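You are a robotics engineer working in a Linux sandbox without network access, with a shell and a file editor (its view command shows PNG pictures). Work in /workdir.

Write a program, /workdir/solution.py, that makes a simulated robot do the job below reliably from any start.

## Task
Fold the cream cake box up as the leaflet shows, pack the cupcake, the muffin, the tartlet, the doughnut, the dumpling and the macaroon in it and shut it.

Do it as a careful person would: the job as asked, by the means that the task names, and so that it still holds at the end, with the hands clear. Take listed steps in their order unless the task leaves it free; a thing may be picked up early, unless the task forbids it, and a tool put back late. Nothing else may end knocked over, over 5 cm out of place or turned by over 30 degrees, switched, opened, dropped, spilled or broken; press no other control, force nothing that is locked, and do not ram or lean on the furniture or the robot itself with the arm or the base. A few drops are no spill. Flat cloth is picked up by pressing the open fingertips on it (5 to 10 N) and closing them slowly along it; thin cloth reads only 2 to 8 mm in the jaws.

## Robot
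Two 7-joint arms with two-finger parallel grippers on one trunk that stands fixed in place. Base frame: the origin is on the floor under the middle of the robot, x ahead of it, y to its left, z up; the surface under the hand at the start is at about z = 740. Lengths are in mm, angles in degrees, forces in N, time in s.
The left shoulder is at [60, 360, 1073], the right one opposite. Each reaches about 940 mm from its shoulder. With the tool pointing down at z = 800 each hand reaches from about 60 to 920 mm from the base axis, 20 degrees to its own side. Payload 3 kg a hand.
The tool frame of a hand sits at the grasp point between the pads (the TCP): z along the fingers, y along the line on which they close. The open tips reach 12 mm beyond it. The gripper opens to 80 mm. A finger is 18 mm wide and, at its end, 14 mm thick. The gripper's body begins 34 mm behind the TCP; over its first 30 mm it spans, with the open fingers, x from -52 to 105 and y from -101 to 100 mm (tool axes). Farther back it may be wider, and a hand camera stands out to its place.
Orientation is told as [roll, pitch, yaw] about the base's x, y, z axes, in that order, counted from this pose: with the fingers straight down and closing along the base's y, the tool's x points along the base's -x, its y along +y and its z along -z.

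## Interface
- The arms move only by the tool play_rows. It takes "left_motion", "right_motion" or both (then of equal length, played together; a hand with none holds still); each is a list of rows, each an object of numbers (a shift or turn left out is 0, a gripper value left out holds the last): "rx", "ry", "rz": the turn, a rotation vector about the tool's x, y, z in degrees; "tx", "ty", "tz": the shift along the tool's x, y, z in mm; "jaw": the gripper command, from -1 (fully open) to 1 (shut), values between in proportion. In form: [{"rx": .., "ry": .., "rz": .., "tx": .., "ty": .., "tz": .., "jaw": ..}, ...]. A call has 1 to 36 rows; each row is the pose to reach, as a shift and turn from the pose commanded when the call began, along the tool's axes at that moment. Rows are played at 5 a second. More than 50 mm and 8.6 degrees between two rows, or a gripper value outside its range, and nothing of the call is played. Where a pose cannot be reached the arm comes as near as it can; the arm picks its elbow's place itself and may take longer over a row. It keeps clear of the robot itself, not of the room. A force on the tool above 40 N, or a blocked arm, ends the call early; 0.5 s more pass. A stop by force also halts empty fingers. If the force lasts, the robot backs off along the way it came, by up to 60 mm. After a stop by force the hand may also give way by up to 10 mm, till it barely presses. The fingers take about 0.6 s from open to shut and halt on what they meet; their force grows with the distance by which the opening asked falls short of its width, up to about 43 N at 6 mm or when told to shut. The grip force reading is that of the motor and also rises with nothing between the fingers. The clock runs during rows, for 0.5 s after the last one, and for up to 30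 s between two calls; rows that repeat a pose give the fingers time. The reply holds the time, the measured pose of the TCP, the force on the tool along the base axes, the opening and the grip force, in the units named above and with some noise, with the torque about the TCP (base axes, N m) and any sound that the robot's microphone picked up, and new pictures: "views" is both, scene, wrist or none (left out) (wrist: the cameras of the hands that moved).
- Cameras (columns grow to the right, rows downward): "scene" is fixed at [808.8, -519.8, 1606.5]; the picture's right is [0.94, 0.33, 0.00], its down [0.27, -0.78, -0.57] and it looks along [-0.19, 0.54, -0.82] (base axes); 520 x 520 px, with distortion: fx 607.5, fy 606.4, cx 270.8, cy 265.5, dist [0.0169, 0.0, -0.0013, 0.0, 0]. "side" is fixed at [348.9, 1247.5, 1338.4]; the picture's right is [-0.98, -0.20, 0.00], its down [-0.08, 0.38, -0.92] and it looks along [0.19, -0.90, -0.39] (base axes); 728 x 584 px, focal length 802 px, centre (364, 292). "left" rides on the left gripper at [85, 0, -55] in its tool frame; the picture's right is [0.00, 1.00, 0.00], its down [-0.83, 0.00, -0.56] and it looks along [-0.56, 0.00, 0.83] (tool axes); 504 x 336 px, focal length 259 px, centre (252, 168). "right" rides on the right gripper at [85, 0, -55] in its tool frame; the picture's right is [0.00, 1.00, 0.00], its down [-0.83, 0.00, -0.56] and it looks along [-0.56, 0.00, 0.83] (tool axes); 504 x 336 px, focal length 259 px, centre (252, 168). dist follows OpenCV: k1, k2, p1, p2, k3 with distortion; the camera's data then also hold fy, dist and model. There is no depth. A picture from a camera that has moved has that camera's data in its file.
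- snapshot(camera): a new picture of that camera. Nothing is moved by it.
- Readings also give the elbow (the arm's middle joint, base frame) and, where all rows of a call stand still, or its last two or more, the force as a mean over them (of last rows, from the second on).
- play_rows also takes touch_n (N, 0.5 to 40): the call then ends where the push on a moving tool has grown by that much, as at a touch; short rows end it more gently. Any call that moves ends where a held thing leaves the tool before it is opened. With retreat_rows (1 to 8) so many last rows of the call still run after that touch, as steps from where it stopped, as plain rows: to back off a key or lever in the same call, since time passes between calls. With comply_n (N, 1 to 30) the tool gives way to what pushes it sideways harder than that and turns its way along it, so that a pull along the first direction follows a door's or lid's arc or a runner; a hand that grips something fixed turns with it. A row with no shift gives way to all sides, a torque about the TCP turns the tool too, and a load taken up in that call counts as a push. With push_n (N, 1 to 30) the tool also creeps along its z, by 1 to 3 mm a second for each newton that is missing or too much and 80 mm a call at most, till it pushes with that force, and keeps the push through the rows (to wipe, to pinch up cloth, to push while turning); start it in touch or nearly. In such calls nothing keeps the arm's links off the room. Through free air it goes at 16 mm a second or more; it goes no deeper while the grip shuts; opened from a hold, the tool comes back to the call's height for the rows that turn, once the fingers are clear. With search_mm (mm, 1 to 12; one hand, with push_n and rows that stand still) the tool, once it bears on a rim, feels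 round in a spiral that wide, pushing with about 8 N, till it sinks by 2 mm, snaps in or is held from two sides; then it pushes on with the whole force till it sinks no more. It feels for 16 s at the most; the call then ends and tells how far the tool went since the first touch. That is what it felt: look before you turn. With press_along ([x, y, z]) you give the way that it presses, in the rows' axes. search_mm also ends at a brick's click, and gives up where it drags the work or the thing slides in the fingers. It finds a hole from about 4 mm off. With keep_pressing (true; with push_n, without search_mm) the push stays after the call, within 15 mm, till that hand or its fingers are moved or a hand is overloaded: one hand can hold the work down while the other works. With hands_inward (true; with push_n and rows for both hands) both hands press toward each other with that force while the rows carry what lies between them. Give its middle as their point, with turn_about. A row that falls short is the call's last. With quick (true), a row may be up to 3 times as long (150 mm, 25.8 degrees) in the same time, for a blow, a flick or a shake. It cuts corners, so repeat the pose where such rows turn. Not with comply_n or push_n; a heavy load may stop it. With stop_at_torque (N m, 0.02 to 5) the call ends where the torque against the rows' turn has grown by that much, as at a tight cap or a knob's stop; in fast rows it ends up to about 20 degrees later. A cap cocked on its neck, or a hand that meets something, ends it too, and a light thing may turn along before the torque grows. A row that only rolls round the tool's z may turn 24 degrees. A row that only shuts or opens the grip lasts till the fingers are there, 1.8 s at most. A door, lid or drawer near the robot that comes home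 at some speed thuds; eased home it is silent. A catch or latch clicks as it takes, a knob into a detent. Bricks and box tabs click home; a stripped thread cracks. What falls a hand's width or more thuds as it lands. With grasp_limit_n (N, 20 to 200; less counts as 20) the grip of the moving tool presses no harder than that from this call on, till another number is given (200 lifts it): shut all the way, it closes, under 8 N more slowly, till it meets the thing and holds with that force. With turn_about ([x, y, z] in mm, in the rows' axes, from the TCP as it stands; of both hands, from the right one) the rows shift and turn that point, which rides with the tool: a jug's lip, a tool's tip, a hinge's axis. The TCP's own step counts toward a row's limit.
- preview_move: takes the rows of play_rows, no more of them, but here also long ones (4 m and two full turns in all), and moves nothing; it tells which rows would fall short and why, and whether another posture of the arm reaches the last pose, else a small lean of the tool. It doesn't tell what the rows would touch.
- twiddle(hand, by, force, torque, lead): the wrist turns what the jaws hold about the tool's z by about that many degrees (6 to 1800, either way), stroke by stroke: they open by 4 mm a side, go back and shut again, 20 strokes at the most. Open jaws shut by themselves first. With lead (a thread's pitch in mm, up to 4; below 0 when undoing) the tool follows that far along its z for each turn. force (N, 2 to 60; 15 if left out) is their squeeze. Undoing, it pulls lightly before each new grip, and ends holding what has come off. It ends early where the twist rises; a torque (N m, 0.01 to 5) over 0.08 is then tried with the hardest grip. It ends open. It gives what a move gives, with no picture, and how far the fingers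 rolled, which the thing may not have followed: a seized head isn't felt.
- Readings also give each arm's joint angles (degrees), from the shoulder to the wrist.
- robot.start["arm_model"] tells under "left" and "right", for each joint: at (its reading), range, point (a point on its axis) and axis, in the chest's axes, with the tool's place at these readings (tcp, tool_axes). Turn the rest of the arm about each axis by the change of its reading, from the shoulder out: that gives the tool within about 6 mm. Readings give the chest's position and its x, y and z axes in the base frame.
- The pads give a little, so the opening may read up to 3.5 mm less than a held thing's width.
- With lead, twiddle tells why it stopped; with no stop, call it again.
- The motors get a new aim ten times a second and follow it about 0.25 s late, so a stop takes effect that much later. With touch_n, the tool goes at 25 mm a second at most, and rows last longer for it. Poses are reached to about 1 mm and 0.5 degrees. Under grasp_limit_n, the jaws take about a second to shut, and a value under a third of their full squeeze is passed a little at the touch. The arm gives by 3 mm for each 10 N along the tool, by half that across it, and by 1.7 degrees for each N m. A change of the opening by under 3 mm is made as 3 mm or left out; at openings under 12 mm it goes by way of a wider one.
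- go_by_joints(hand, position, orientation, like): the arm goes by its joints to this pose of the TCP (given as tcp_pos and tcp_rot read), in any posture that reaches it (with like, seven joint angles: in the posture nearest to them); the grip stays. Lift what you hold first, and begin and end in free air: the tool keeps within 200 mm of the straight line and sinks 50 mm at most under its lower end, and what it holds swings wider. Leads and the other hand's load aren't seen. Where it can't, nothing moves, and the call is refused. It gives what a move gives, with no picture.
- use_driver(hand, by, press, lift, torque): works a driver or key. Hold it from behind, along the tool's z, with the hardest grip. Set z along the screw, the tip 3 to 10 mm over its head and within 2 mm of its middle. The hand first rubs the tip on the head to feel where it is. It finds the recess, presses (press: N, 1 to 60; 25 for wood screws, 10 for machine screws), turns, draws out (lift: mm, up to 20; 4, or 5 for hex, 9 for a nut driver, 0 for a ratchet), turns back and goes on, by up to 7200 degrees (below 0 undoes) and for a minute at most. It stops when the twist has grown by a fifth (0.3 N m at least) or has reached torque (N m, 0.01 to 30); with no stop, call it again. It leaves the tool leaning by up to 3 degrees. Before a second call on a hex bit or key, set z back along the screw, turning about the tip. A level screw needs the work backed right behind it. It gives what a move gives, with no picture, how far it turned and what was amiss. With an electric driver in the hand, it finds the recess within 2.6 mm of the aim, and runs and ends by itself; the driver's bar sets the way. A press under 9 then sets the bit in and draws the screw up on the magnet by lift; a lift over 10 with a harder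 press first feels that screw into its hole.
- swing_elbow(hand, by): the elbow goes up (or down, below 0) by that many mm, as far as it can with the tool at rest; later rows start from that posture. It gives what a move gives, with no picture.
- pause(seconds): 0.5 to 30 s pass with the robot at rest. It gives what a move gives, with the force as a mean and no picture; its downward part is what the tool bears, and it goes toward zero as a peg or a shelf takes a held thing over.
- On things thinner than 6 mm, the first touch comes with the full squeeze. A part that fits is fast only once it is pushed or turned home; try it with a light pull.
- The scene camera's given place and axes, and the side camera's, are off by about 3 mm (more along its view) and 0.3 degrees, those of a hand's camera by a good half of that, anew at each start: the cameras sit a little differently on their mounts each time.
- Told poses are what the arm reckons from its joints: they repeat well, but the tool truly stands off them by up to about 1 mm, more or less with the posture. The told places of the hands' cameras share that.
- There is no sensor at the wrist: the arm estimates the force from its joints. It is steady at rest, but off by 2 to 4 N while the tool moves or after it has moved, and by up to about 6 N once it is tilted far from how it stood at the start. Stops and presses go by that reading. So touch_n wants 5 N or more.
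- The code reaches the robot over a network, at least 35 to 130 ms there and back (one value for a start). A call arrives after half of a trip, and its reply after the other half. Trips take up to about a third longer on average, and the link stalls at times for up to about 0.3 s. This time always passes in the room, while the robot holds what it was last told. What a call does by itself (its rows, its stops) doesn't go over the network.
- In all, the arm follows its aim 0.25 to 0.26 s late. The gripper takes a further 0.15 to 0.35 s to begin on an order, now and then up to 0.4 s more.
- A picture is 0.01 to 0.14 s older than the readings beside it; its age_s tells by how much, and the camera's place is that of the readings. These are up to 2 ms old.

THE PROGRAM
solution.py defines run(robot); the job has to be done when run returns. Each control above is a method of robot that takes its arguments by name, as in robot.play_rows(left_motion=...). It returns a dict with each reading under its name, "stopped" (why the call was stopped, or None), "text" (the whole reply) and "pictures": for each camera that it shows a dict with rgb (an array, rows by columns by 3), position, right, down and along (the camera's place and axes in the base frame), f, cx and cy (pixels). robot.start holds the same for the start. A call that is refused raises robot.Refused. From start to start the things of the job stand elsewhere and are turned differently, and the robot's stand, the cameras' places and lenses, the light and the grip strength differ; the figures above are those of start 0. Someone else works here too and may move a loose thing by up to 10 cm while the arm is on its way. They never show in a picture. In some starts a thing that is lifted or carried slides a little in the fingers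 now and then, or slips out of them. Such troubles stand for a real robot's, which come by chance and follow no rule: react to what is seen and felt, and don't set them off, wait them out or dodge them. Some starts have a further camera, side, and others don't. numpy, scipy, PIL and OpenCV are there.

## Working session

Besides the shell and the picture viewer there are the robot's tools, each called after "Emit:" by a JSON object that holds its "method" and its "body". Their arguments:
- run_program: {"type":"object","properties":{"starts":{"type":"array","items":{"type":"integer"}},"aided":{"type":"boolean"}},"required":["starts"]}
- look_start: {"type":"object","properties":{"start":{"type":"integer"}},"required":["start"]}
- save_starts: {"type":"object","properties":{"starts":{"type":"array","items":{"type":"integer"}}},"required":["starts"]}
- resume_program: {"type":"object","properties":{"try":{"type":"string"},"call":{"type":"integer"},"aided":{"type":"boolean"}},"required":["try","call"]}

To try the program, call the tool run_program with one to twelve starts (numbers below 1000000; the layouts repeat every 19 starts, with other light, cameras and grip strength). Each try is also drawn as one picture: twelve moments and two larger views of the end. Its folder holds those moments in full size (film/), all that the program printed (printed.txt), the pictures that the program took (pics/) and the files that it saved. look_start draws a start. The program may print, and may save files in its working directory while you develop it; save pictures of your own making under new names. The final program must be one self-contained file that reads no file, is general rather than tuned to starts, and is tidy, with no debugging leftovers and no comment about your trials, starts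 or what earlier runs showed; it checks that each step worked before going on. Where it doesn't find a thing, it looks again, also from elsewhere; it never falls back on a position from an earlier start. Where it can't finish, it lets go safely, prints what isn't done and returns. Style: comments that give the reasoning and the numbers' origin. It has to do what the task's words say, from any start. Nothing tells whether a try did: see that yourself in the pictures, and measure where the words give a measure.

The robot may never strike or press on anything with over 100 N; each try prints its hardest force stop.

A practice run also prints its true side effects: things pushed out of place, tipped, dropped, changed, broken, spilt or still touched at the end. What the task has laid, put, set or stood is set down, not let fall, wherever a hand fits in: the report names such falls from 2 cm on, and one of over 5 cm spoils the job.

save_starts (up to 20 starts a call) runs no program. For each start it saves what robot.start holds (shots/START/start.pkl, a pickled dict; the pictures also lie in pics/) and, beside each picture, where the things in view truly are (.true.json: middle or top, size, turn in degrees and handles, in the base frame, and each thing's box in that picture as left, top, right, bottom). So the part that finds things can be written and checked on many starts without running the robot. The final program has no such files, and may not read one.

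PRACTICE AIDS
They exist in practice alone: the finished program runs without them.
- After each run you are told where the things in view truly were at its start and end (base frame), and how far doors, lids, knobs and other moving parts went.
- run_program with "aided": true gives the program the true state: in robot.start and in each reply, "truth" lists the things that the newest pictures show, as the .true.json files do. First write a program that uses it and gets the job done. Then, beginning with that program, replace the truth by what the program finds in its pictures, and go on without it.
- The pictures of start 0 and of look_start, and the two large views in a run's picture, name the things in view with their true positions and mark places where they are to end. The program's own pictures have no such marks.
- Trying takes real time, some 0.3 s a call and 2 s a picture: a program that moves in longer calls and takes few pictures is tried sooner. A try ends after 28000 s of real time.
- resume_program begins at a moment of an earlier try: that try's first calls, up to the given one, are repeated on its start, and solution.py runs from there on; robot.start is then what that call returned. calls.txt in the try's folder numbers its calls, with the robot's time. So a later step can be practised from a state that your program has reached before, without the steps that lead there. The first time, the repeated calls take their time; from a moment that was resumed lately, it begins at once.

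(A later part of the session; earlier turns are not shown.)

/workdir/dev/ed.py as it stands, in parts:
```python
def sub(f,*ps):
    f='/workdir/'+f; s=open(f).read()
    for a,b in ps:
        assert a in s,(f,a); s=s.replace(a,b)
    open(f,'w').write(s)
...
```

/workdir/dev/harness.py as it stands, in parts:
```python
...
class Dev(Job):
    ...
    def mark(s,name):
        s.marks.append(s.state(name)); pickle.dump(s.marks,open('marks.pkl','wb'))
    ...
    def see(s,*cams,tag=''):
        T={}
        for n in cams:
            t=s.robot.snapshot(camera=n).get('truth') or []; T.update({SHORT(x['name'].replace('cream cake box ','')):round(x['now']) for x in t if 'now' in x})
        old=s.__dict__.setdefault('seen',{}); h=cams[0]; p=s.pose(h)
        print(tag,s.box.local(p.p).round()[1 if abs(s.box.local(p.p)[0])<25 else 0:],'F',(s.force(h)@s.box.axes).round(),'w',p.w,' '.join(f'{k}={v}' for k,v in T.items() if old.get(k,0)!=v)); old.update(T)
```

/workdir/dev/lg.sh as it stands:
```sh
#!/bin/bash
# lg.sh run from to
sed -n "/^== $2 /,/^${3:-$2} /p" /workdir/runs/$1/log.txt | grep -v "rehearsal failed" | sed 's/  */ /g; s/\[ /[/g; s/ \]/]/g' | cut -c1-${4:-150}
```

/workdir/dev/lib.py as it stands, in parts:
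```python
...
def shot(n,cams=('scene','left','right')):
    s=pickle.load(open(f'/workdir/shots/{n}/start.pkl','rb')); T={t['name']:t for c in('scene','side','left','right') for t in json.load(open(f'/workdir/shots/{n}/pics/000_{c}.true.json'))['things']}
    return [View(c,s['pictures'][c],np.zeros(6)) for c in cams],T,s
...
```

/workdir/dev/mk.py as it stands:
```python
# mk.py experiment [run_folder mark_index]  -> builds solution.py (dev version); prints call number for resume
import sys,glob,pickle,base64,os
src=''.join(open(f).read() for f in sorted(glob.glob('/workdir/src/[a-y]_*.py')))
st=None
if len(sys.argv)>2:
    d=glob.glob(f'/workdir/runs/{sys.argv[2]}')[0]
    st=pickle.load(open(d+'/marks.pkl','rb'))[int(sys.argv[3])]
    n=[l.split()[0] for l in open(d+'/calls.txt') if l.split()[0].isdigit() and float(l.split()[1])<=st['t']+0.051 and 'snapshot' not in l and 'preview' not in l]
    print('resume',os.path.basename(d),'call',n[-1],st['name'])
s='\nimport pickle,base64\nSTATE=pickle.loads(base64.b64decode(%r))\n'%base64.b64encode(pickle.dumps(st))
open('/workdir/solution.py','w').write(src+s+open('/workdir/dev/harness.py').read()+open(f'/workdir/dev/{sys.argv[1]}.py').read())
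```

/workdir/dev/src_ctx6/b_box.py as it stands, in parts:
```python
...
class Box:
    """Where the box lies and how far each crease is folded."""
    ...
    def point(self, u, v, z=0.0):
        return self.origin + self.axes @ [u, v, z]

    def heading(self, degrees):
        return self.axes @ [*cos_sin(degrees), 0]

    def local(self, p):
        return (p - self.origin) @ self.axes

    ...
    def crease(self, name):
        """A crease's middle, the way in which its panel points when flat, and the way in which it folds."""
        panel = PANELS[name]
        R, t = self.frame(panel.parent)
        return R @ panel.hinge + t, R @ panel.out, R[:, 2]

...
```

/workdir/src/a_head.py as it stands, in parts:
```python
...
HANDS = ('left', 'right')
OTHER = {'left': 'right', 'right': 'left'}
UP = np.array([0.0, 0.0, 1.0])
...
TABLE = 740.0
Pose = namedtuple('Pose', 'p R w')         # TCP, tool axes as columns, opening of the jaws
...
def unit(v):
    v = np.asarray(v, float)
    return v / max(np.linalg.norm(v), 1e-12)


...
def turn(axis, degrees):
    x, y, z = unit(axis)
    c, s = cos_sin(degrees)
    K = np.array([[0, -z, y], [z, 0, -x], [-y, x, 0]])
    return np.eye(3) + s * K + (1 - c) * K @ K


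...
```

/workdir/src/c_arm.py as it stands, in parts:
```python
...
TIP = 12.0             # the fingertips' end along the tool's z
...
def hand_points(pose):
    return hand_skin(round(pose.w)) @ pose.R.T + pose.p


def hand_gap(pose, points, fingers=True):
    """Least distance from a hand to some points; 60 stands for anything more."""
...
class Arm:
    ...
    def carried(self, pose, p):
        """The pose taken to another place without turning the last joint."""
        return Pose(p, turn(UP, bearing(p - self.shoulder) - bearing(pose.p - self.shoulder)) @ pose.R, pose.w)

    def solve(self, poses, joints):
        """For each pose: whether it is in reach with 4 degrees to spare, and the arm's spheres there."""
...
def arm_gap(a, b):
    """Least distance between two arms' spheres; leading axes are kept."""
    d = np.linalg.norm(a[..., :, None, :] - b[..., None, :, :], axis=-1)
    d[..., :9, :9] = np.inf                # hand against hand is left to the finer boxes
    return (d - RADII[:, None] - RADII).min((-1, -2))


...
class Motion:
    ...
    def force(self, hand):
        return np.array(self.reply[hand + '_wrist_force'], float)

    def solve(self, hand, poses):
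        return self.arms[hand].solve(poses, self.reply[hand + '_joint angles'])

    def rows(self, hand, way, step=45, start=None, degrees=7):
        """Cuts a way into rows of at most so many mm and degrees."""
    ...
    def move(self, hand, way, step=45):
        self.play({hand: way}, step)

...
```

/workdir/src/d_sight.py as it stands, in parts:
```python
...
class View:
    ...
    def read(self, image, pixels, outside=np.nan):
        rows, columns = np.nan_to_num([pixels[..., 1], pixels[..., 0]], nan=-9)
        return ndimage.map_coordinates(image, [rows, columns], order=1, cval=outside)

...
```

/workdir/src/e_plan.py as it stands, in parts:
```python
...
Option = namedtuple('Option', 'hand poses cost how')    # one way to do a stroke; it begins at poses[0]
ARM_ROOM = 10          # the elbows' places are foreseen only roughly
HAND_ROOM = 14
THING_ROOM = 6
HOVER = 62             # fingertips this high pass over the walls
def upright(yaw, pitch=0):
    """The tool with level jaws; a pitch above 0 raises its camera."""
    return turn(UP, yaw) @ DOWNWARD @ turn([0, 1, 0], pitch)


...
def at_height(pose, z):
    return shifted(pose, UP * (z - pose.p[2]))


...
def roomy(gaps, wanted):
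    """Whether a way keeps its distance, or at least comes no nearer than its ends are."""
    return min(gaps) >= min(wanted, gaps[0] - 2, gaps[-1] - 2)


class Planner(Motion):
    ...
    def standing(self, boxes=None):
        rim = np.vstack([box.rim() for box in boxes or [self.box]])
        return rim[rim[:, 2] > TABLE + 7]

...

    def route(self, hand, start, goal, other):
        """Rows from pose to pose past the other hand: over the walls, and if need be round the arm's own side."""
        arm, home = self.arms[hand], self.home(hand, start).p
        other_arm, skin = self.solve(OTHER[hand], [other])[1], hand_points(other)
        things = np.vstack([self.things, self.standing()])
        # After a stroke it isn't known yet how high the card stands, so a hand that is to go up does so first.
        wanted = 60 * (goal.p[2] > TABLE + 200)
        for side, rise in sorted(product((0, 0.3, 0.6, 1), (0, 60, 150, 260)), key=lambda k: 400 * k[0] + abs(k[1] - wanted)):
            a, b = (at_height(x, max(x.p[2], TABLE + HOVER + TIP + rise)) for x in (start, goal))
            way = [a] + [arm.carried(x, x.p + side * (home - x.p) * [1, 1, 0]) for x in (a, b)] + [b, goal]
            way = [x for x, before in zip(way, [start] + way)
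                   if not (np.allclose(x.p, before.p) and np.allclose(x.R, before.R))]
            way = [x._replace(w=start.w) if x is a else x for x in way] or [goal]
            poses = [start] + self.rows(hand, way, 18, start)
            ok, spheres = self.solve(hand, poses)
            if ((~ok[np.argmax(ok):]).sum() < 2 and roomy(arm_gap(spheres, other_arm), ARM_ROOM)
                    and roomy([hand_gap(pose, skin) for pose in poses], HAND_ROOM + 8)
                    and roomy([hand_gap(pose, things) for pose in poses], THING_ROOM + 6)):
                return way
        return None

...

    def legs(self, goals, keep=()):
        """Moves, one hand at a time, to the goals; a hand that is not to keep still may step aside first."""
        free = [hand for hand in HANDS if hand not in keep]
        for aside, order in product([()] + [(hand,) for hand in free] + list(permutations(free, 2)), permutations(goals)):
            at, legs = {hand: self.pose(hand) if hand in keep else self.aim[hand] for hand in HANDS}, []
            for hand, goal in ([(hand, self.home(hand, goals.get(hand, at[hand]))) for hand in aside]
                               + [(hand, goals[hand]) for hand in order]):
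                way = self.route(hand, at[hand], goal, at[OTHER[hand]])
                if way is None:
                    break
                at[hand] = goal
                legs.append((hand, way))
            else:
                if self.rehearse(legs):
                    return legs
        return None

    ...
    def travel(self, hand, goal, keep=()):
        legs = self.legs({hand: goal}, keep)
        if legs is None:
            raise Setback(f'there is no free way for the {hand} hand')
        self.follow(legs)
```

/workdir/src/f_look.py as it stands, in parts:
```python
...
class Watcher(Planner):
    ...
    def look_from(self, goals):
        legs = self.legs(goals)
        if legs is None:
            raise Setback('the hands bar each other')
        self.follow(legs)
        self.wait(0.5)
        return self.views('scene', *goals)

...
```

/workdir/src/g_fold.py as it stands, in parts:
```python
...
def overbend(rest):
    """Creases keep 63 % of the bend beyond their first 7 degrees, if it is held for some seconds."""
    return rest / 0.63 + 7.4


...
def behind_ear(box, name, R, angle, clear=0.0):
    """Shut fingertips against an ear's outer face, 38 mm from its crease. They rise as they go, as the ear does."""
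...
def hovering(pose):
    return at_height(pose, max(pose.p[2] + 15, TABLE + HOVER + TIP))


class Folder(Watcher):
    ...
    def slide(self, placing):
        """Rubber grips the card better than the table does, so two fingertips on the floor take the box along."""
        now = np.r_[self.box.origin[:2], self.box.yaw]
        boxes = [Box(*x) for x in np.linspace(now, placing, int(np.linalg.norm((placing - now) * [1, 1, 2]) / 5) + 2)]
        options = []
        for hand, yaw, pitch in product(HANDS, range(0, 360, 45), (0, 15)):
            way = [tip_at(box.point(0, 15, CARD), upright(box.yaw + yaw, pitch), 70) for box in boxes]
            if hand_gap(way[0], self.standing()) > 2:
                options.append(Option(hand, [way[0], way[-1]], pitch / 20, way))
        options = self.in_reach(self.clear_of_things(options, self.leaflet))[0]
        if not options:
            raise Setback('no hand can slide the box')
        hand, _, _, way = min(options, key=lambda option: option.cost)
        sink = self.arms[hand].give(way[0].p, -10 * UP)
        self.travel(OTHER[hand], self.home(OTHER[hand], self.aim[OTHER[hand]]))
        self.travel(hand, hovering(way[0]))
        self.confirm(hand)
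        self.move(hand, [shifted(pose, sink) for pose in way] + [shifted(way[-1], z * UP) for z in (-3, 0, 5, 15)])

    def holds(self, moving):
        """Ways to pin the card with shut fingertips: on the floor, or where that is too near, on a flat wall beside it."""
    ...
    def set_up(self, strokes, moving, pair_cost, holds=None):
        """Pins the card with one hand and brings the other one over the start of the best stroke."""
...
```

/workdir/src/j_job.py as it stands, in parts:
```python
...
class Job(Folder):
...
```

```bash
cd /workdir && cat dev/dry.py dev/lib.py dev/ed.py; tail -12 runs/090_start4/calls.txt | cut -c1-200; sed -n '/^== 11 /,$p' runs/090_start15/log.txt | sed 's/  */ /g' | cut -c1-330 | head -20
```

```text
# dry run of planning on saved starts: strokes are taken to succeed
import sys,os
G={}; exec(open('/workdir/solution.py').read(),G); globals().update({k:v for k,v in G.items() if not k.startswith('__')})
class Fake:
    Refused=KeyError
    def __init__(s,n):
        s.start=pickle.load(open(f'/workdir/shots/{n}/start.pkl','rb')); s.r=dict(s.start); s.r['text']=''; s.r['stopped']=None
    def preview_move(s,**k): return s.r
    def pause(s,**k): s.r['time_s']+=k['seconds']; return s.r
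    def play_rows(s,**k):
        for h in HANDS:
            if h+'_motion' not in k: continue
            p=np.array(s.r[h+'_tcp_pos']); R=Rotation.from_euler('xyz',s.r[h+'_tcp_rot'],degrees=True).as_matrix()@DOWNWARD; P0,S0=p,R
            for w in k[h+'_motion']:
                P=p+R@[w['tx'],w['ty'],w['tz']]; S=R@Rotation.from_rotvec([w['rx'],w['ry'],w['rz']],degrees=True).as_matrix()
                assert np.linalg.norm(P-P0)<50 and np.degrees(Rotation.from_matrix(S0.T@S).magnitude())<8.6,(P-P0,np.degrees(Rotation.from_matrix(S0.T@S).magnitude()))
                P0,S0=P,S; s.r[h+'_grip_width']=40*(1-w['jaw'])
            s.r[h+'_wrist_force']=[0,0,25]; s.r[h+'_grip_force']=2; s.r[h+'_tcp_pos']=P; s.r[h+'_tcp_rot']=Rotation.from_matrix(S@DOWNWARD).as_euler('xyz',degrees=True); n=len(k[h+'_motion'])
        s.r['time_s']=round(s.r['time_s']+0.6+n/5,1)
        return s.r
class Dry(Dev):
    def survey(s):
        V=[View(n,s.robot.start['pictures'][n],s.mounts[n]) for n in CAMERAS]
        s.box=fit_box(V,search_box(V,Box(570,150,0),(200,200,56)),mounts=True); s.note_leaflet(V); s.table=find_table(V); s.note_pastries(V); s.look_round(300); s.look_out(); s.after={}
    def views(s,*n): return []
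    def mark(s,n): s.marks.append(0)
    def confirm(s,h): pass
    def lean_in(s,*a): pass
    def look(s): s.box=s.box.bent(s.after); s.after={}; s.look_out()
    def slide(s,p): super().slide(p); s.box=Box(*p,s.box.angles); print(' ->',p.round(),end='')
    def set_up(s,st,moving,*a):
        c=super().set_up(st,moving,*a); s.after={k:max(3,.63*(v-7.4)) for k,v in moving.items()}
        if moving.get('front wall')==90: s.after={**moving,'left side':89,'right side':89,'left front ear':90,'right front ear':90}
        if moving.get('lid')==21: s.after={'back wall':4.8,'lid':3.6}
        if moving.get('back wall',0)>80: s.after={'back wall':52,'lid':20}
        return c
    def attempt(s,stroke,*a):
        b=s.box; Job.attempt(s,stroke,*a)
        log('==',stroke.__name__,a)
if os.path.exists('/workdir/dev/dry2.py'): exec(open('/workdir/dev/dry2.py').read())
G['Dev']=Dry
os.chdir('/tmp'); open('log.txt','w')
for n in sys.argv[1:]:
    print('=====',n,end=''); r=Fake(int(n)); t=time.time(); G['run'](r); print(' t',r.r['time_s'],'cpu',round(time.time()-t),flush=True)
import glob,pickle,json,time,sys
exec(''.join(open(f).read() for f in sorted(glob.glob('/workdir/src/[a-y]_*.py'))))
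np.set_printoptions(suppress=True,linewidth=200,precision=1)
def draw(view,shapes,sc=1.5,pts=()):
    im=cv2.resize(np.ascontiguousarray(np.asarray(view.picture['rgb'])[...,::-1]),None,fx=sc,fy=sc,interpolation=cv2.INTER_CUBIC)
    for sh in shapes:
        px=view.project(np.vstack(sh)); mix,out=view.silhouette(px,[len(p) for p in sh]); P=mix@np.nan_to_num(px); e=view.edges(P,out,3)
        for q,x in zip(P,e): cv2.circle(im,tuple(int(round(v)) for v in (q+.5)*sc-.5),1,(255,0,0) if abs(x)<1.2 else (0,0,255),-1)
    for p in pts:
        for q in view.project(p):
            if np.isfinite(q).all(): cv2.circle(im,tuple(int(round(v)) for v in (q+.5)*sc-.5),1,(255,0,255),-1)
    return im
def tile(ims,cols,f='/workdir/dev/a.png'):
    H=max(i.shape[0] for i in ims); W=max(i.shape[1] for i in ims)
    ims=[cv2.copyMakeBorder(i,0,H-i.shape[0],0,W-i.shape[1],0) for i in ims]
    while len(ims)%cols: ims.append(ims[0]*0)
    cv2.imwrite(f,np.vstack([np.hstack(ims[i:i+cols]) for i in range(0,len(ims),cols)]))
def shot(n,cams=('scene','left','right')):
    s=pickle.load(open(f'/workdir/shots/{n}/start.pkl','rb')); T={t['name']:t for c in('scene','side','left','right') for t in json.load(open(f'/workdir/shots/{n}/pics/000_{c}.true.json'))['things']}
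    return [View(c,s['pictures'][c],np.zeros(6)) for c in cams],T,s
FOOD=('cupcake','muffin','tartlet','doughnut','dumpling','macaroon')
def sub(f,*ps):
    f='/workdir/'+f; s=open(f).read()
    for a,b in ps:
        assert a in s,(f,a); s=s.replace(a,b)
    open(f,'w').write(s)
def cut(f,a,b,new):
    f='/workdir/'+f; s=open(f).read(); i=s.index(a); j=s.index(b,i) if b else len(s); open(f,'w').write(s[:i]+new+s[j:])
258 410.1 s preview_move
259 410.2 s preview_move
260 413.9 s play_rows
261 417.7 s play_rows
262 420.9 s play_rows
263 421.0 s snapshot
264 421.0 s snapshot
265 423.3 s play_rows
266 427.0 s play_rows
267 431.5 s pause
268 432.9 s play_rows
269 434.7 s play_rows
== 11 fold_ear RFE
 confirm v23 [0. 0.2] -0.0 POSE ERR [-0.5 -0.7 0.2] tilt 1
 r 461.2 [-81.4 -1.9 29.4] e [-0.6 0.2 -0.4] F [ 0.6 -1.5 0.5] w 70.0 0.1 | oF [-1. 0.1 -0.5]
```

```bash
cd /workdir && cat > dev/t.py <<'EOF'
exec(open('/workdir/dev/lib.py').read())
def load(run,v):
    d=pickle.load(open(f'/workdir/runs/{run}/v{v:03}.pkl','rb')); st=d['state']
    class R:
        Refused=KeyError
        start=dict(st['reply'],arm_model=st['arm_model'])
        def preview_move(s,**k): return {'text':''}
    s=Job(R()); s.aim={h:Pose(*p) for h,p in st['aim'].items()}; s.box=Box(*st['box']); s.__dict__.update(st['keep']); return s,d
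s,d=load('090_start4',21)
s.aim['left']=s.aim['left']._replace(p=s.box.point(79.6,108.6,30)); s.aim['right']=s.aim['right']._replace(p=s.box.point(-68.2,-101,25))
middle = s.box.point(0, 30,235)
G={'left': Pose(middle + [0, 200, 0], upright(-90), 80),'right': Pose(middle + [0, -230, 0], upright(90), 80)}
import inspect
def dbg(self,hand,start,goal,other):
        arm, home = self.arms[hand], self.home(hand, start).p
        other_arm, skin = self.solve(OTHER[hand], [other])[1], hand_points(other)
        things = np.vstack([self.things, self.standing()])
        for side, rise in list(product((0, 0.3, 1), (0, 60, 150))):
            a, b = (at_height(x, max(x.p[2], TABLE + HOVER + TIP + rise)) for x in (start, goal))
            way = [a] + [arm.carried(x, x.p + side * (home - x.p) * [1, 1, 0]) for x in (a, b)] + [b, goal]
            way = [x._replace(w=start.w) if x is a else x for x in way] or [goal]
            poses = [start] + self.rows(hand, way, 18, start)
            ok, spheres = self.solve(hand, poses)
            f=lambda g:(round(g[0]),round(min(g)),int(np.argmin(g)),round(g[-1]))
            print(hand,side,rise,(~ok).sum(),f(arm_gap(spheres, other_arm)),f([hand_gap(pose, skin) for pose in poses]),f([hand_gap(pose, things) for pose in poses]))
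for h in HANDS: dbg(s,h,s.aim[h],G[h],s.aim[OTHER[h]])
EOF
python3 dev/t.py
```

```text
left 0 0 0 (94, 94, 0, 246) (60, 60, 0, 60) (14, 14, 0, 60)
left 0 60 0 (94, 94, 0, 246) (60, 60, 0, 60) (14, 14, 0, 60)
left 0 150 0 (94, 94, 0, 246) (60, 60, 0, 60) (14, 14, 0, 60)
left 0.3 0 0 (94, 94, 0, 246) (60, 60, 0, 60) (14, 14, 0, 60)
left 0.3 60 0 (94, 94, 0, 246) (60, 60, 0, 60) (14, 14, 0, 60)
left 0.3 150 0 (94, 94, 0, 246) (60, 60, 0, 60) (14, 14, 0, 60)
left 1 0 0 (94, 94, 0, 246) (60, 60, 0, 60) (14, 14, 0, 60)
left 1 60 0 (94, 94, 0, 246) (60, 60, 0, 60) (14, 14, 0, 60)
left 1 150 0 (94, 94, 0, 246) (60, 60, 0, 60) (14, 14, 0, 60)
right 0 0 0 (94, 66, 9, 100) (60, 60, 0, 60) (10, 6, 2, 60)
right 0 60 0 (94, 58, 10, 100) (60, 60, 0, 60) (10, 6, 2, 60)
right 0 150 0 (94, 39, 12, 100) (60, 60, 0, 60) (10, 7, 2, 60)
right 0.3 0 0 (94, 78, 3, 100) (60, 60, 0, 60) (10, 6, 2, 60)
right 0.3 60 0 (94, 59, 7, 100) (60, 60, 0, 60) (10, 6, 2, 60)
right 0.3 150 0 (94, 39, 12, 100) (60, 60, 0, 60) (10, 7, 2, 60)
right 1 0 0 (94, 78, 3, 100) (60, 60, 0, 60) (10, 6, 2, 60)
right 1 60 0 (94, 59, 7, 100) (60, 60, 0, 60) (10, 6, 2, 60)
right 1 150 0 (94, 39, 12, 100) (60, 60, 0, 60) (10, 7, 2, 60)
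```

```bash
cd /workdir && cat > dev/e.py <<'EOF'
exec(open('/workdir/dev/ed.py').read())
sub('src/e_plan.py',
("def route(self, hand, start, goal, other):","def route(self, hand, start, goal, other, pinch):"),
("""            if ((~ok[np.argmax(ok):]).sum() < 2 and roomy(arm_gap(spheres, other_arm), ARM_ROOM)
                    and roomy([hand_gap(pose, skin) for pose in poses], HAND_ROOM + 8)
                    and roomy([hand_gap(pose, things) for pose in poses], THING_ROOM + 6)):""",
"""            if ((~ok[np.argmax(ok):]).sum() < 2 + pinch and roomy(arm_gap(spheres, other_arm), ARM_ROOM - pinch)
                    and roomy([hand_gap(pose, skin) for pose in poses], HAND_ROOM + 8 - pinch)
                    and roomy([hand_gap(pose, things) for pose in poses], THING_ROOM + 6 - pinch)):"""),
('''    def legs(self, goals, keep=()):
        """Moves, one hand at a time, to the goals; a hand that is not to keep still may step aside first."""''',
'''    def legs(self, goals, keep=(), pinch=0):
        """Moves, one hand at a time, to the goals; a hand that is not to keep still may step aside first.
        To get out of a tight spot, the margins are cut by `pinch` mm."""'''),
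("at[OTHER[hand]])\n                if way is None","at[OTHER[hand]], pinch)\n                if way is None"),
("        legs = self.legs({hand: goal}, keep)\n","        legs = self.legs({hand: goal}, keep) or self.legs({hand: goal}, keep, 9)\n"),
)
sub('src/f_look.py',("        legs = self.legs(goals)\n","        legs = self.legs(goals) or self.legs(goals, pinch=9) or self.legs(goals, pinch=20)\n"))
sub('src/g_fold.py',("for z in (-3, 0, 5, 15)])\n","for z in (-3, 0, 5, 15)])\n        self.box = Box(*placing, self.box.angles)\n"))
EOF
python3 dev/e.py
cat > dev/y2.py <<'EOF'
class X(Dev):
    def fold_ear(self, name, rest):
        now, peak = self.box.angles[name], overbend(rest)
        inward = unit(self.box.crease(name)[2] * [1, 1, 0])
        strokes = []
        for hand, yaw, lean, sway in product(HANDS, range(0, 360, 30), (6, 14), (0, 14)):
            R = turn(np.cross(inward, UP), lean) @ upright(self.box.yaw + yaw)
            R = turn(self.box.heading(0 if hand == 'right' else 180), sway) @ R
            start, *way = (behind_ear(self.box, name, R, *at) for at in ((now, 14), (70, 0), (peak, 0)))
            strokes.append(Option(hand, [hovering(start), start] + way, (14 - lean + sway) / 8 + 3 * abs(R[:, 1] @ inward), R))
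        hand, _, _, R = self.set_up(strokes, {name: peak}, lambda a, b: np.linalg.norm(a.poses[1].p - b.poses[0].p) / 300)
        print(self.box.axes.T@R)
        self.move(hand, [behind_ear(self.box, name, R, now, 14)], 20); self.mark('ready')
        for a in (0,12,22,32,42,52,62):
            self.move(hand, [behind_ear(self.box, name, R, a)], 7); self.see(hand,tag=str(a))
            if np.linalg.norm(self.force(hand))>12: break
def run(robot):
    d=X(robot); d.fold_ear('left front ear',77)
EOF
python3 dev/mk.py y2 090_start4 5
```

```text
resume 090_start4 call 180 fold_side LS
```

Emit:
{"method": "resume_program", "body": {"try": "090_start4", "call": 180, "aided": true}}

```text
start 4: the program ran to its end; ended at 273 s after 22 calls; force stops 0; side effects: order box back is still touched; order box left front ear is still touched; picture: runs/091_start4/film.png
truly, at the start (base frame, mm): cream cake box middle [584.0, 150.0, 741.0], turned 0.0 degrees; cupcake middle [466.0, -120.0, 754.0], turned 124.0 degrees; cream cake box inside top [584.0, 152.0, 743.0], turned 0.0 degrees; muffin middle [565.0, -83.0, 755.0], turned 15.0 degrees; tartlet middle [477.0, -211.0, 752.0], turned -88.0 degrees; doughnut middle [648.0, -83.0, 754.0], turned 21.0 degrees; dumpling middle [593.0, -291.0, 755.0], turned -113.0 degrees; macaroon middle [612.0, -189.0, 755.0], turned -29.0 degrees; cream cake box left side middle [463.0, 151.0, 741.0], turned to 0.0 degrees (shut 90.0, open 0.0); cream cake box back wall middle [584.0, 249.0, 741.0], turned to -0.0 degrees (shut 90.0, open 0.0); cream cake box left back ear middle [464.0, 249.0, 741.0], turned to 0.0 degrees (shut 90.0, open 0.0); cream cake box front wall middle [583.0, 52.0, 741.0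], turned to -0.0 degrees (shut 90.0, open 0.0); cream cake box left front ear middle [463.0, 51.0, 741.0], turned to -0.0 degrees (shut 90.0, open 0.0); cream cake box wall top middle [583.0, 27.0, 741.0], turned to -0.0 degrees (shut 90.0, open 0.0); cream cake box right side middle [704.0, 150.0, 741.0], turned to 0.0 degrees (shut 90.0, open 0.0); cream cake box inner wall middle [583.0, 3.0, 741.0], turned to 0.0 degrees (shut 90.0, open 0.0)
truly, at the end (base frame, mm): cream cake box middle [583.0, 149.0, 745.0], turned -1.0 degrees; cupcake middle [466.0, -120.0, 754.0], turned 124.0 degrees; cream cake box inside top [583.0, 151.0, 747.0], turned -1.0 degrees; muffin middle [565.0, -83.0, 755.0], turned 15.0 degrees; tartlet middle [477.0, -211.0, 752.0], turned -88.0 degrees; doughnut middle [648.0, -83.0, 754.0], turned 21.0 degrees; dumpling middle [593.0, -291.0, 755.0], turned -113.0 degrees; macaroon middle [612.0, -189.0, 755.0], turned -29.0 degrees; cream cake box left front ear middle [507.0, 64.0, 769.0], turned to 57.1 degrees (shut 90.0, open 0.0); cream cake box right back ear middle [688.0, 246.0, 762.0], turned to -0.8 degrees (shut 90.0, open 0.0); cream cake box back wall middle [585.0, 247.0, 741.0], turned to 2.8 degrees (shut 90.0, open 0.0); cream cake box front wall middle [581.0, 51.0, 748.0], turned to -5.9 degrees (shut 90.0, open 0.0); cream cake box wall top middle [581.0, 26.0, 746.0], turned to -0.0 degrees (shut 90.0, open 0.0); cream cake box inner wall middle [580.0, 2.0, 745.0], turned to -0.0 degrees (shut 90.0, open 0.0); cream cake box right lid wing middle [698.0, 341.0, 742.0], turned to 0.1 degrees (shut 90.0, open 0.0); cream cake box right side middle [685.0, 148.0, 767.0], turned to 81.9 degrees (shut 90.0, open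 0.0)
truly, parts that move: cream cake box left side turns from 90 (shut) to 0 (open) degrees: 0 at the start, -0.1 to 146.8 on the way, 85.4 at the end; cream cake box back wall turns from 90 (shut) to 0 (open) degrees: -0 at the start, -0 to 2.8 on the way, 2.8 at the end; cream cake box left back ear turns from 90 (shut) to 0 (open) degrees: 0 at the start, -28.9 to 0 on the way, -12.7 at the end; cream cake box front wall turns from 90 (shut) to 0 (open) degrees: -0 at the start, -5.9 to -0 on the way, -5.9 at the end; cream cake box left front ear turns from 90 (shut) to 0 (open) degrees: -0 at the start, -29 to 57.1 on the way, 57.1 at the end; cream cake box wall top turns from 90 (shut) to 0 (open) degrees: -0 at the start, -0 to -0 on the way, -0 at the end; cream cake box right side turns from 90 (shut) to 0 (open) degrees: 0 at the start, 0 to 140.5 on the way, 81.9 at the end; cream cake box inner wall turns from 90 (shut) to 0 (open) degrees: 0 at the start, 0 to 0 on the way, -0 at the end
[[ 1.  -0.   0.2]
 [-0.  -1.  -0. ]
 [ 0.2 -0.  -1. ]]
0 [-114. -112.   21.] F [-1. -3.  1.] w 0.0 LFE=-1 RBE=-1 RS=82 LS=85
12 [-109. -114.   21.] F [-1. -1.  2.] w 0.0 LFE=10
22 [-103. -115.   21.] F [-2. -1.  1.] w 0.0 LFE=19
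32 [ -98. -115.   22.] F [-0. -2.  2.] w 0.0 LFE=28
42 [ -91. -114.   25.] F [-1. -3.  1.] w 0.0 LFE=38 BW=1
52 [ -86. -111.   27.] F [-3. -5. -1.] w 0.0 LFE=48 BW=2
62 [ -79. -108.   31.] F [-6. -8. -2.] w 0.0 LFE=57 BW=3 FW=-6
```

```bash
cd /workdir && ls runs/091_start4/pics runs/091_start4/film | head -60; cat dev/tile.py | head -20
```

```text
runs/091_start4/film:
00_0s.png
01_20s.png
02_46s.png
03_64s.png
04_84s.png
05_102s.png
06_117s.png
07_137s.png
08_165s.png
09_201s.png
10_238s.png
11_273s.png

runs/091_start4/pics:
217_scene.json
217_scene.png
218_right.json
218_right.png
221_right.json
221_right.png
223_right.json
223_right.png
225_right.json
225_right.png
227_right.json
227_right.png
229_right.json
229_right.png
231_right.json
231_right.png
233_right.json
233_right.png
import sys,cv2,numpy as np
# tile.py out cols scale [r] files...
out,cols,sc=sys.argv[1],int(sys.argv[2]),float(sys.argv[3]); fs=sys.argv[4:]
r=False
if fs[0]=='r': r=True; fs=fs[1:]
ims=[]
for f in fs:
    im=cv2.imread(f)
    if r: im=im[::-1,::-1].copy()
    im=cv2.resize(im,None,fx=sc,fy=sc,interpolation=cv2.INTER_CUBIC if sc>1 else cv2.INTER_AREA)
    cv2.putText(im,'/'.join(f.split('/')[-3::2])[:-4],(3,14),0,0.5,(0,0,255),1)
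    ims.append(im)
H=max(i.shape[0] for i in ims); W=max(i.shape[1] for i in ims)
ims=[cv2.copyMakeBorder(i,0,H-i.shape[0],0,W-i.shape[1],0) for i in ims]
while len(ims)%cols: ims.append(ims[0]*0)
cv2.imwrite(out,np.vstack([np.hstack(ims[i:i+cols]) for i in range(0,len(ims),cols)]))
```

```bash
cd /workdir && python3 dev/tile.py dev/a.png 2 1.3 runs/091_start4/pics/227_right.png runs/091_start4/pics/233_right.png
```

```text
(no output)
```

View /workdir/dev/a.png

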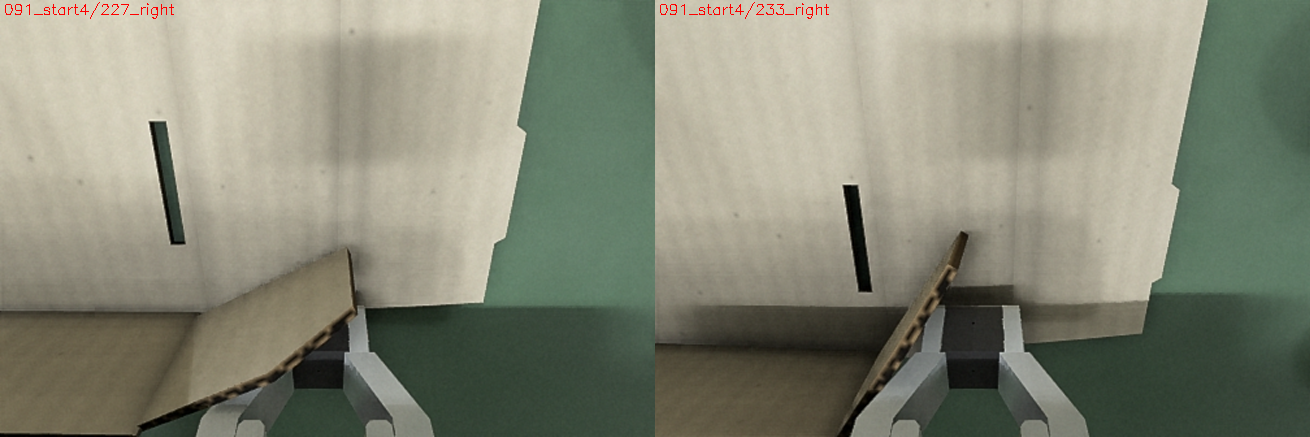

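```bash
cd /workdir && for r in 088_start0 088_start4 088_start15 089_start4 090_start0 090_start4 090_start15; do echo $r; grep -A8 -E "^== [0-9]+ fold_ear .FE" runs/$r/log.txt | grep -v rehearsal | grep -E "PAIR" | sed 's/  */ /g' | cut -c1-110; grep -E "^[0-9]+ fold_ear .FE" runs/$r/log.txt | cut -c1-70; done; dev/lg.sh 090_start4 7 7 120
```

```text
088_start0
 PAIR ('right', 180, 14) [-127. -113. 74.] hold ('left', -120, -17) (0, 105) 3.0 s cpu
 PAIR ('right', 0, 14) [ 128. -112. 74.] hold ('left', -90, 0) (70, 105) 2.4 s cpu
11 fold_ear LFE t489 v24: LFE=60 real 613
12 fold_ear RFE t524 v26: RFE=57 real 654
088_start4
 PAIR ('right', 180, 14) [-128. -113. 74.] hold ('left', -90, -17) (0, 105) 3.0 s cpu
 PAIR ('right', 0, 14) [ 128. -111. 74.] hold ('left', -90, 0) (0, 105) 2.6 s cpu
7 fold_ear LFE t314 v16: LFE=62 FOOD ERR [('macaroon', 7)] real 372
8 fold_ear RFE t349 v18: RFE=58 FOOD ERR [('macaroon', 7)] real 413
088_start15
089_start4
090_start0
 PAIR ('right', 180, 14) [-138. -106. 74.] hold ('left', -90, 0) (0, 105) 2.3 s cpu
 PAIR ('right', 0, -14) [-109. -120. 74.] hold ('left', -90, 0) (0, 105) 2.5 s cpu
 PAIR ('right', 1, 6) [ 133. -111. 74.] hold ('left', -90, 0) (0, 105) 2.2 s cpu
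8 fold_ear LFE t353 v18: LFE=30 moved [17. 21.  4.] real 427
9 fold_ear LFE t389 v20: LFE=78 real 467
10 fold_ear RFE t426 v22: RS=77 RFE=72 real 510
090_start4
 PAIR ('right', 180, 14) [-138. -106. 74.] hold ('left', -90, -17) (70, 105) 3.0 s cpu
 PAIR ('right', 0, -14) [-111. -122. 74.] hold ('left', -90, -17) (70, 105) 3.2 s cpu
 PAIR ('left', -151, -12) [ 131. -112. 74.] hold ('right', 209, 35) (-70, -105) 11.7 s cpu
6 fold_ear LFE t281 v14: LFE=32 RS=64 moved [25. 38.  2.] POSE ERR [ 0
7 fold_ear LFE t318 v16: LS=80 LFE=81 FOOD ERR [('cupcake', 8)] real 3
8 fold_ear RFE t369 v18: RS=80 RFE=78 FOOD ERR [('cupcake', 8)] real 4
090_start15
 PAIR ('right', 180, 14) [-138. -106. 74.] hold ('left', -90, 0) (0, 105) 2.3 s cpu
 PAIR ('right', 0, -14) [-110. -122. 74.] hold ('left', -90, 0) (0, 105) 2.3 s cpu
9 fold_ear LFE t406 v20: LFE=33 moved [25. 30.  5.] POSE ERR [-0.4 -0.
10 fold_ear LFE t442 v22: LFE=84 POSE ERR [-0.5 -0.9  0.3] tilt 1 real
== 7 fold_ear LFE
 l 288.2 [69.3 100.4 28.2] e [-0.7 0.3 -0.6] F [-1.5 0.3 -0.1] w 0.0 23.8 | oF [0.9 -2.1 -0.1]
 l 294.9 [69.6 99.6 17.4] e [3.7 -1. 12.6] F [-0.4 -2.7 25.7] w 0.0 23.0 | oF [0.3 -2.6 -0.2]
 confirm v15 [1. 0.7] 0.1 POSE ERR [0.2 1.2 -0.2] tilt 1
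 PAIR ('right', 0, -14) [-111. -122. 74.] hold ('left', -90, -17) (70, 105) 3.2 s cpu
 r 297.1 [-111. -122. 22.8] e [-1.4 -0.6 0.4] F [-1.3 -2. 2.] w 0.0 16.9 | oF [-0.5 -2.7 25.9]
 r 300.9 [-64.3 -62.8 33.6] e [-0.8 -0.2 -0.2] F [1.3 -3.9 -0.1] w 0.0 16.5 | oF [-0.2 -2.7 25.6]
 r 306.8 [-80.8 -109.2 29.9] e [-1.2 -0.6 -0.2] F [2.4 -1.7 -0.2] w 0.0 16.3 | oF [-0.1 -2.8 25.3]
 l 308.6 [68.6 99.2 24.9] e [-0.1 0.3 -0.4] F [-2.5 -0.2 0.8] w 0.0 23.4 | oF [2.6 -1.5 -0.1]
7 fold_ear LFE t318 v16: LS=80 LFE=81 FOOD ERR [('cupcake', 8)] real 380
```

```bash
cd /workdir && cat > dev/t.py <<'EOF'
exec(open('/workdir/dev/lib.py').read())
from collections import defaultdict
D=defaultdict(list)
for n in range(19):
    V,T,s=shot(n); b=T['cream cake box']; B=Box(*b['centre'][:2],b['yaw'])
    for k,t in T.items():
        if 'box' in k and 'centre' in t: D[k].append(np.r_[B.local(np.array(t['centre'])),t.get('size',[0,0,0])])
for k,v in D.items(): print(k,len(v),np.round(np.median(v,0),2))
print(T['cream cake box left front ear'] if 'cream cake box left front ear' in T else T.keys())
EOF
python3 dev/t.py
```

```text
cream cake box 19 [  0.   0.   1. 198. 153.   3.]
cream cake box left side 14 [-120.4    0.3    1.     0.     0.     0. ]
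cream cake box back wall 19 [ 0.1 98.2  1.   0.   0.   0. ]
cream cake box left back ear 9 [-120.1   97.7    1.     0.     0.     0. ]
cream cake box front wall 18 [ -0.1 -98.2   1.    0.    0.    0. ]
cream cake box left front ear 7 [-121.  -100.4    1.     0.     0.     0. ]
cream cake box lid 9 [ -0.3 191.4   1.    0.    0.    0. ]
cream cake box left lid wing 5 [-110.6  194.     1.     0.     0.     0. ]
cream cake box wall top 14 [  -0.1 -123.     1.     0.     0.     0. ]
cream cake box right side 14 [120.4  -0.1   1.    0.    0.    0. ]
cream cake box right back ear 12 [120.3  97.3   1.    0.    0.    0. ]
cream cake box right front ear 11 [ 120.3 -100.4    1.     0.     0.     0. ]
cream cake box inner wall 11 [  -0.4 -147.3    1.     0.     0.     0. ]
cream cake box right lid wing 5 [110.1 193.6   1.    0.    0.    0. ]
dict_keys(['cream cake box', 'cupcake', 'cream cake box inside', 'muffin', 'tartlet', 'doughnut', 'dumpling', 'macaroon', 'cream cake box right side', 'cream cake box right back ear', 'cream cake box back wall', 'cream cake box right front ear', 'cream cake box front wall', 'cream cake box right lid wing', 'cream cake box lid', 'cream cake box wall top'])
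```

```bash
cd /workdir && cat > dev/y2.py <<'EOF'
def run(robot):
    s=Dev(robot); hand='right'; name='left front ear'; R=s.aim[hand].R
    def go(a,z=None,c=0):
        p=behind_ear(s.box,name,R,a,c)
        if z is not None: p=at_height(p,behind_ear(s.box,name,R,0).p[2]-7+z)
        return p
    s.move(hand,[go(a,7) for a in (-5,10,25,42)],7); s.see(hand,tag='low 42')
    for a in (52,62,68):
        s.move(hand,[go(a,7)],7); s.see(hand,tag=f'low {a}')
        if np.linalg.norm(s.force(hand))>12: break
    s.move(hand,[go(a,7,2) for a in (50,35,20)],7); s.see(hand,tag='back')
    for a in (52,62,68):
        s.move(hand,[go(a-10,7),go(a,7)],7); s.see(hand,tag=f'low {a}')
        if np.linalg.norm(s.force(hand))>12: break
    s.see('scene',) if 0 else s.robot.snapshot(camera='side')
EOF
python3 dev/mk.py y2 091_start4 0
```

```text
resume 091_start4 call 188 ready
```

Emit:
{"method": "resume_program", "body": {"try": "091_start4", "call": 188, "aided": true}}

```text
start 4: the program ran to its end; ended at 275 s after 13 calls; force stops 0; side effects: order box back is still touched; order box left front ear is still touched; picture: runs/092_start4/film.png
truly, at the start (base frame, mm): cream cake box middle [584.0, 150.0, 741.0], turned 0.0 degrees; cupcake middle [466.0, -120.0, 754.0], turned 124.0 degrees; cream cake box inside top [584.0, 152.0, 743.0], turned 0.0 degrees; muffin middle [565.0, -83.0, 755.0], turned 15.0 degrees; tartlet middle [477.0, -211.0, 752.0], turned -88.0 degrees; doughnut middle [648.0, -83.0, 754.0], turned 21.0 degrees; dumpling middle [593.0, -291.0, 755.0], turned -113.0 degrees; macaroon middle [612.0, -189.0, 755.0], turned -29.0 degrees; cream cake box left side middle [463.0, 151.0, 741.0], turned to 0.0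 degrees (shut 90.0, open 0.0); cream cake box back wall middle [584.0, 249.0, 741.0], turned to -0.0 degrees (shut 90.0, open 0.0); cream cake box left back ear middle [464.0, 249.0, 741.0], turned to 0.0 degrees (shut 90.0, open 0.0); cream cake box front wall middle [583.0, 52.0, 741.0], turned to -0.0 degrees (shut 90.0, open 0.0); cream cake box left front ear middle [463.0, 51.0, 741.0], turned to -0.0 degrees (shut 90.0, open 0.0); cream cake box wall top middle [583.0, 27.0, 741.0], turned to -0.0 degrees (shut 90.0, open 0.0); cream cake box right side middle [704.0, 150.0, 741.0], turned to 0.0 degrees (shut 90.0, open 0.0); cream cake box inner wall middle [583.0, 3.0, 741.0], turned to 0.0 degrees (shut 90.0, open 0.0)
truly, at the end (base frame, mm): cream cake box middle [586.0, 151.0, 743.0], turned 0.0 degrees; cupcake middle [466.0, -120.0, 754.0], turned 124.0 degrees; cream cake box inside top [586.0, 152.0, 745.0], turned 0.0 degrees; muffin middle [565.0, -83.0, 755.0], turned 15.0 degrees; tartlet middle [477.0, -211.0, 752.0], turned -88.0 degrees; doughnut middle [648.0, -83.0, 754.0], turned 21.0 degrees; dumpling middle [593.0, -291.0, 755.0], turned -113.0 degrees; macaroon middle [612.0, -189.0, 755.0], turned -29.0 degrees; cream cake box left front ear middle [509.0, 60.0, 764.0], turned to 48.2 degrees (shut 90.0, open 0.0); cream cake box right back ear middle [689.0, 248.0, 762.0], turned to -0.8 degrees (shut 90.0, open 0.0); cream cake box back wall middle [586.0, 249.0, 741.0], turned to 1.4 degrees (shut 90.0, open 0.0); cream cake box front wall middle [585.0, 53.0, 743.0], turned to -6.0 degrees (shut 90.0, open 0.0); cream cake box wall top middle [585.0, 28.0, 742.0], turned to 2.9 degrees (shut 90.0, open 0.0); cream cake box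 inner wall middle [585.0, 3.0, 741.0], turned to 1.8 degrees (shut 90.0, open 0.0); cream cake box right lid wing middle [698.0, 344.0, 742.0], turned to 0.1 degrees (shut 90.0, open 0.0); cream cake box right side middle [688.0, 150.0, 765.0], turned to 81.9 degrees (shut 90.0, open 0.0)
truly, parts that move: cream cake box left side turns from 90 (shut) to 0 (open) degrees: 0 at the start, 0 to 85.6 on the way, 85.6 at the end; cream cake box back wall turns from 90 (shut) to 0 (open) degrees: -0 at the start, -0 to 1.4 on the way, 1.4 at the end; cream cake box left back ear turns from 90 (shut) to 0 (open) degrees: 0 at the start, -12.7 to 0 on the way, -12.7 at the end; cream cake box front wall turns from 90 (shut) to 0 (open) degrees: -0 at the start, -6 to -0 on the way, -6 at the end; cream cake box left front ear turns from 90 (shut) to 0 (open) degrees: -0 at the start, -12.7 to 49.1 on the way, 48.2 at the end; cream cake box wall top turns from 90 (shut) to 0 (open) degrees: -0 at the start, -0 to 3.1 on the way, 2.9 at the end; cream cake box right side turns from 90 (shut) to 0 (open) degrees: 0 at the start, 0 to 81.9 on the way, 81.9 at the end; cream cake box inner wall turns from 90 (shut) to 0 (open) degrees: 0 at the start, 0 to 1.8 on the way, 1.8 at the end
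low 42 [ -91. -114.   21.] F [-4. -1. -0.] w 0.0 LFE=38 RBE=-1 RS=82
low 52 [ -86. -112.   21.] F [-8. -7.  3.] w 0.0 LFE=46 BW=1 FW=-3 WT=1 IW=1
low 62 [ -81. -110.   22.] F [-11. -11.   6.] w 0.0 LFE=49 FW=-6 WT=3
back [-106. -115.   21.] F [-0. -4. -1.] w 0.0 LFE=22 BW=0 WT=1 FW=-1 LS=86
low 52 [ -85. -111.   20.] F [-5. -3.  0.] w 0.0 LFE=44 FW=-2
low 62 [ -81. -109.   22.] F [-12. -12.   4.] w 0.0 LFE=48 BW=1 FW=-6 WT=3 IW=2
```

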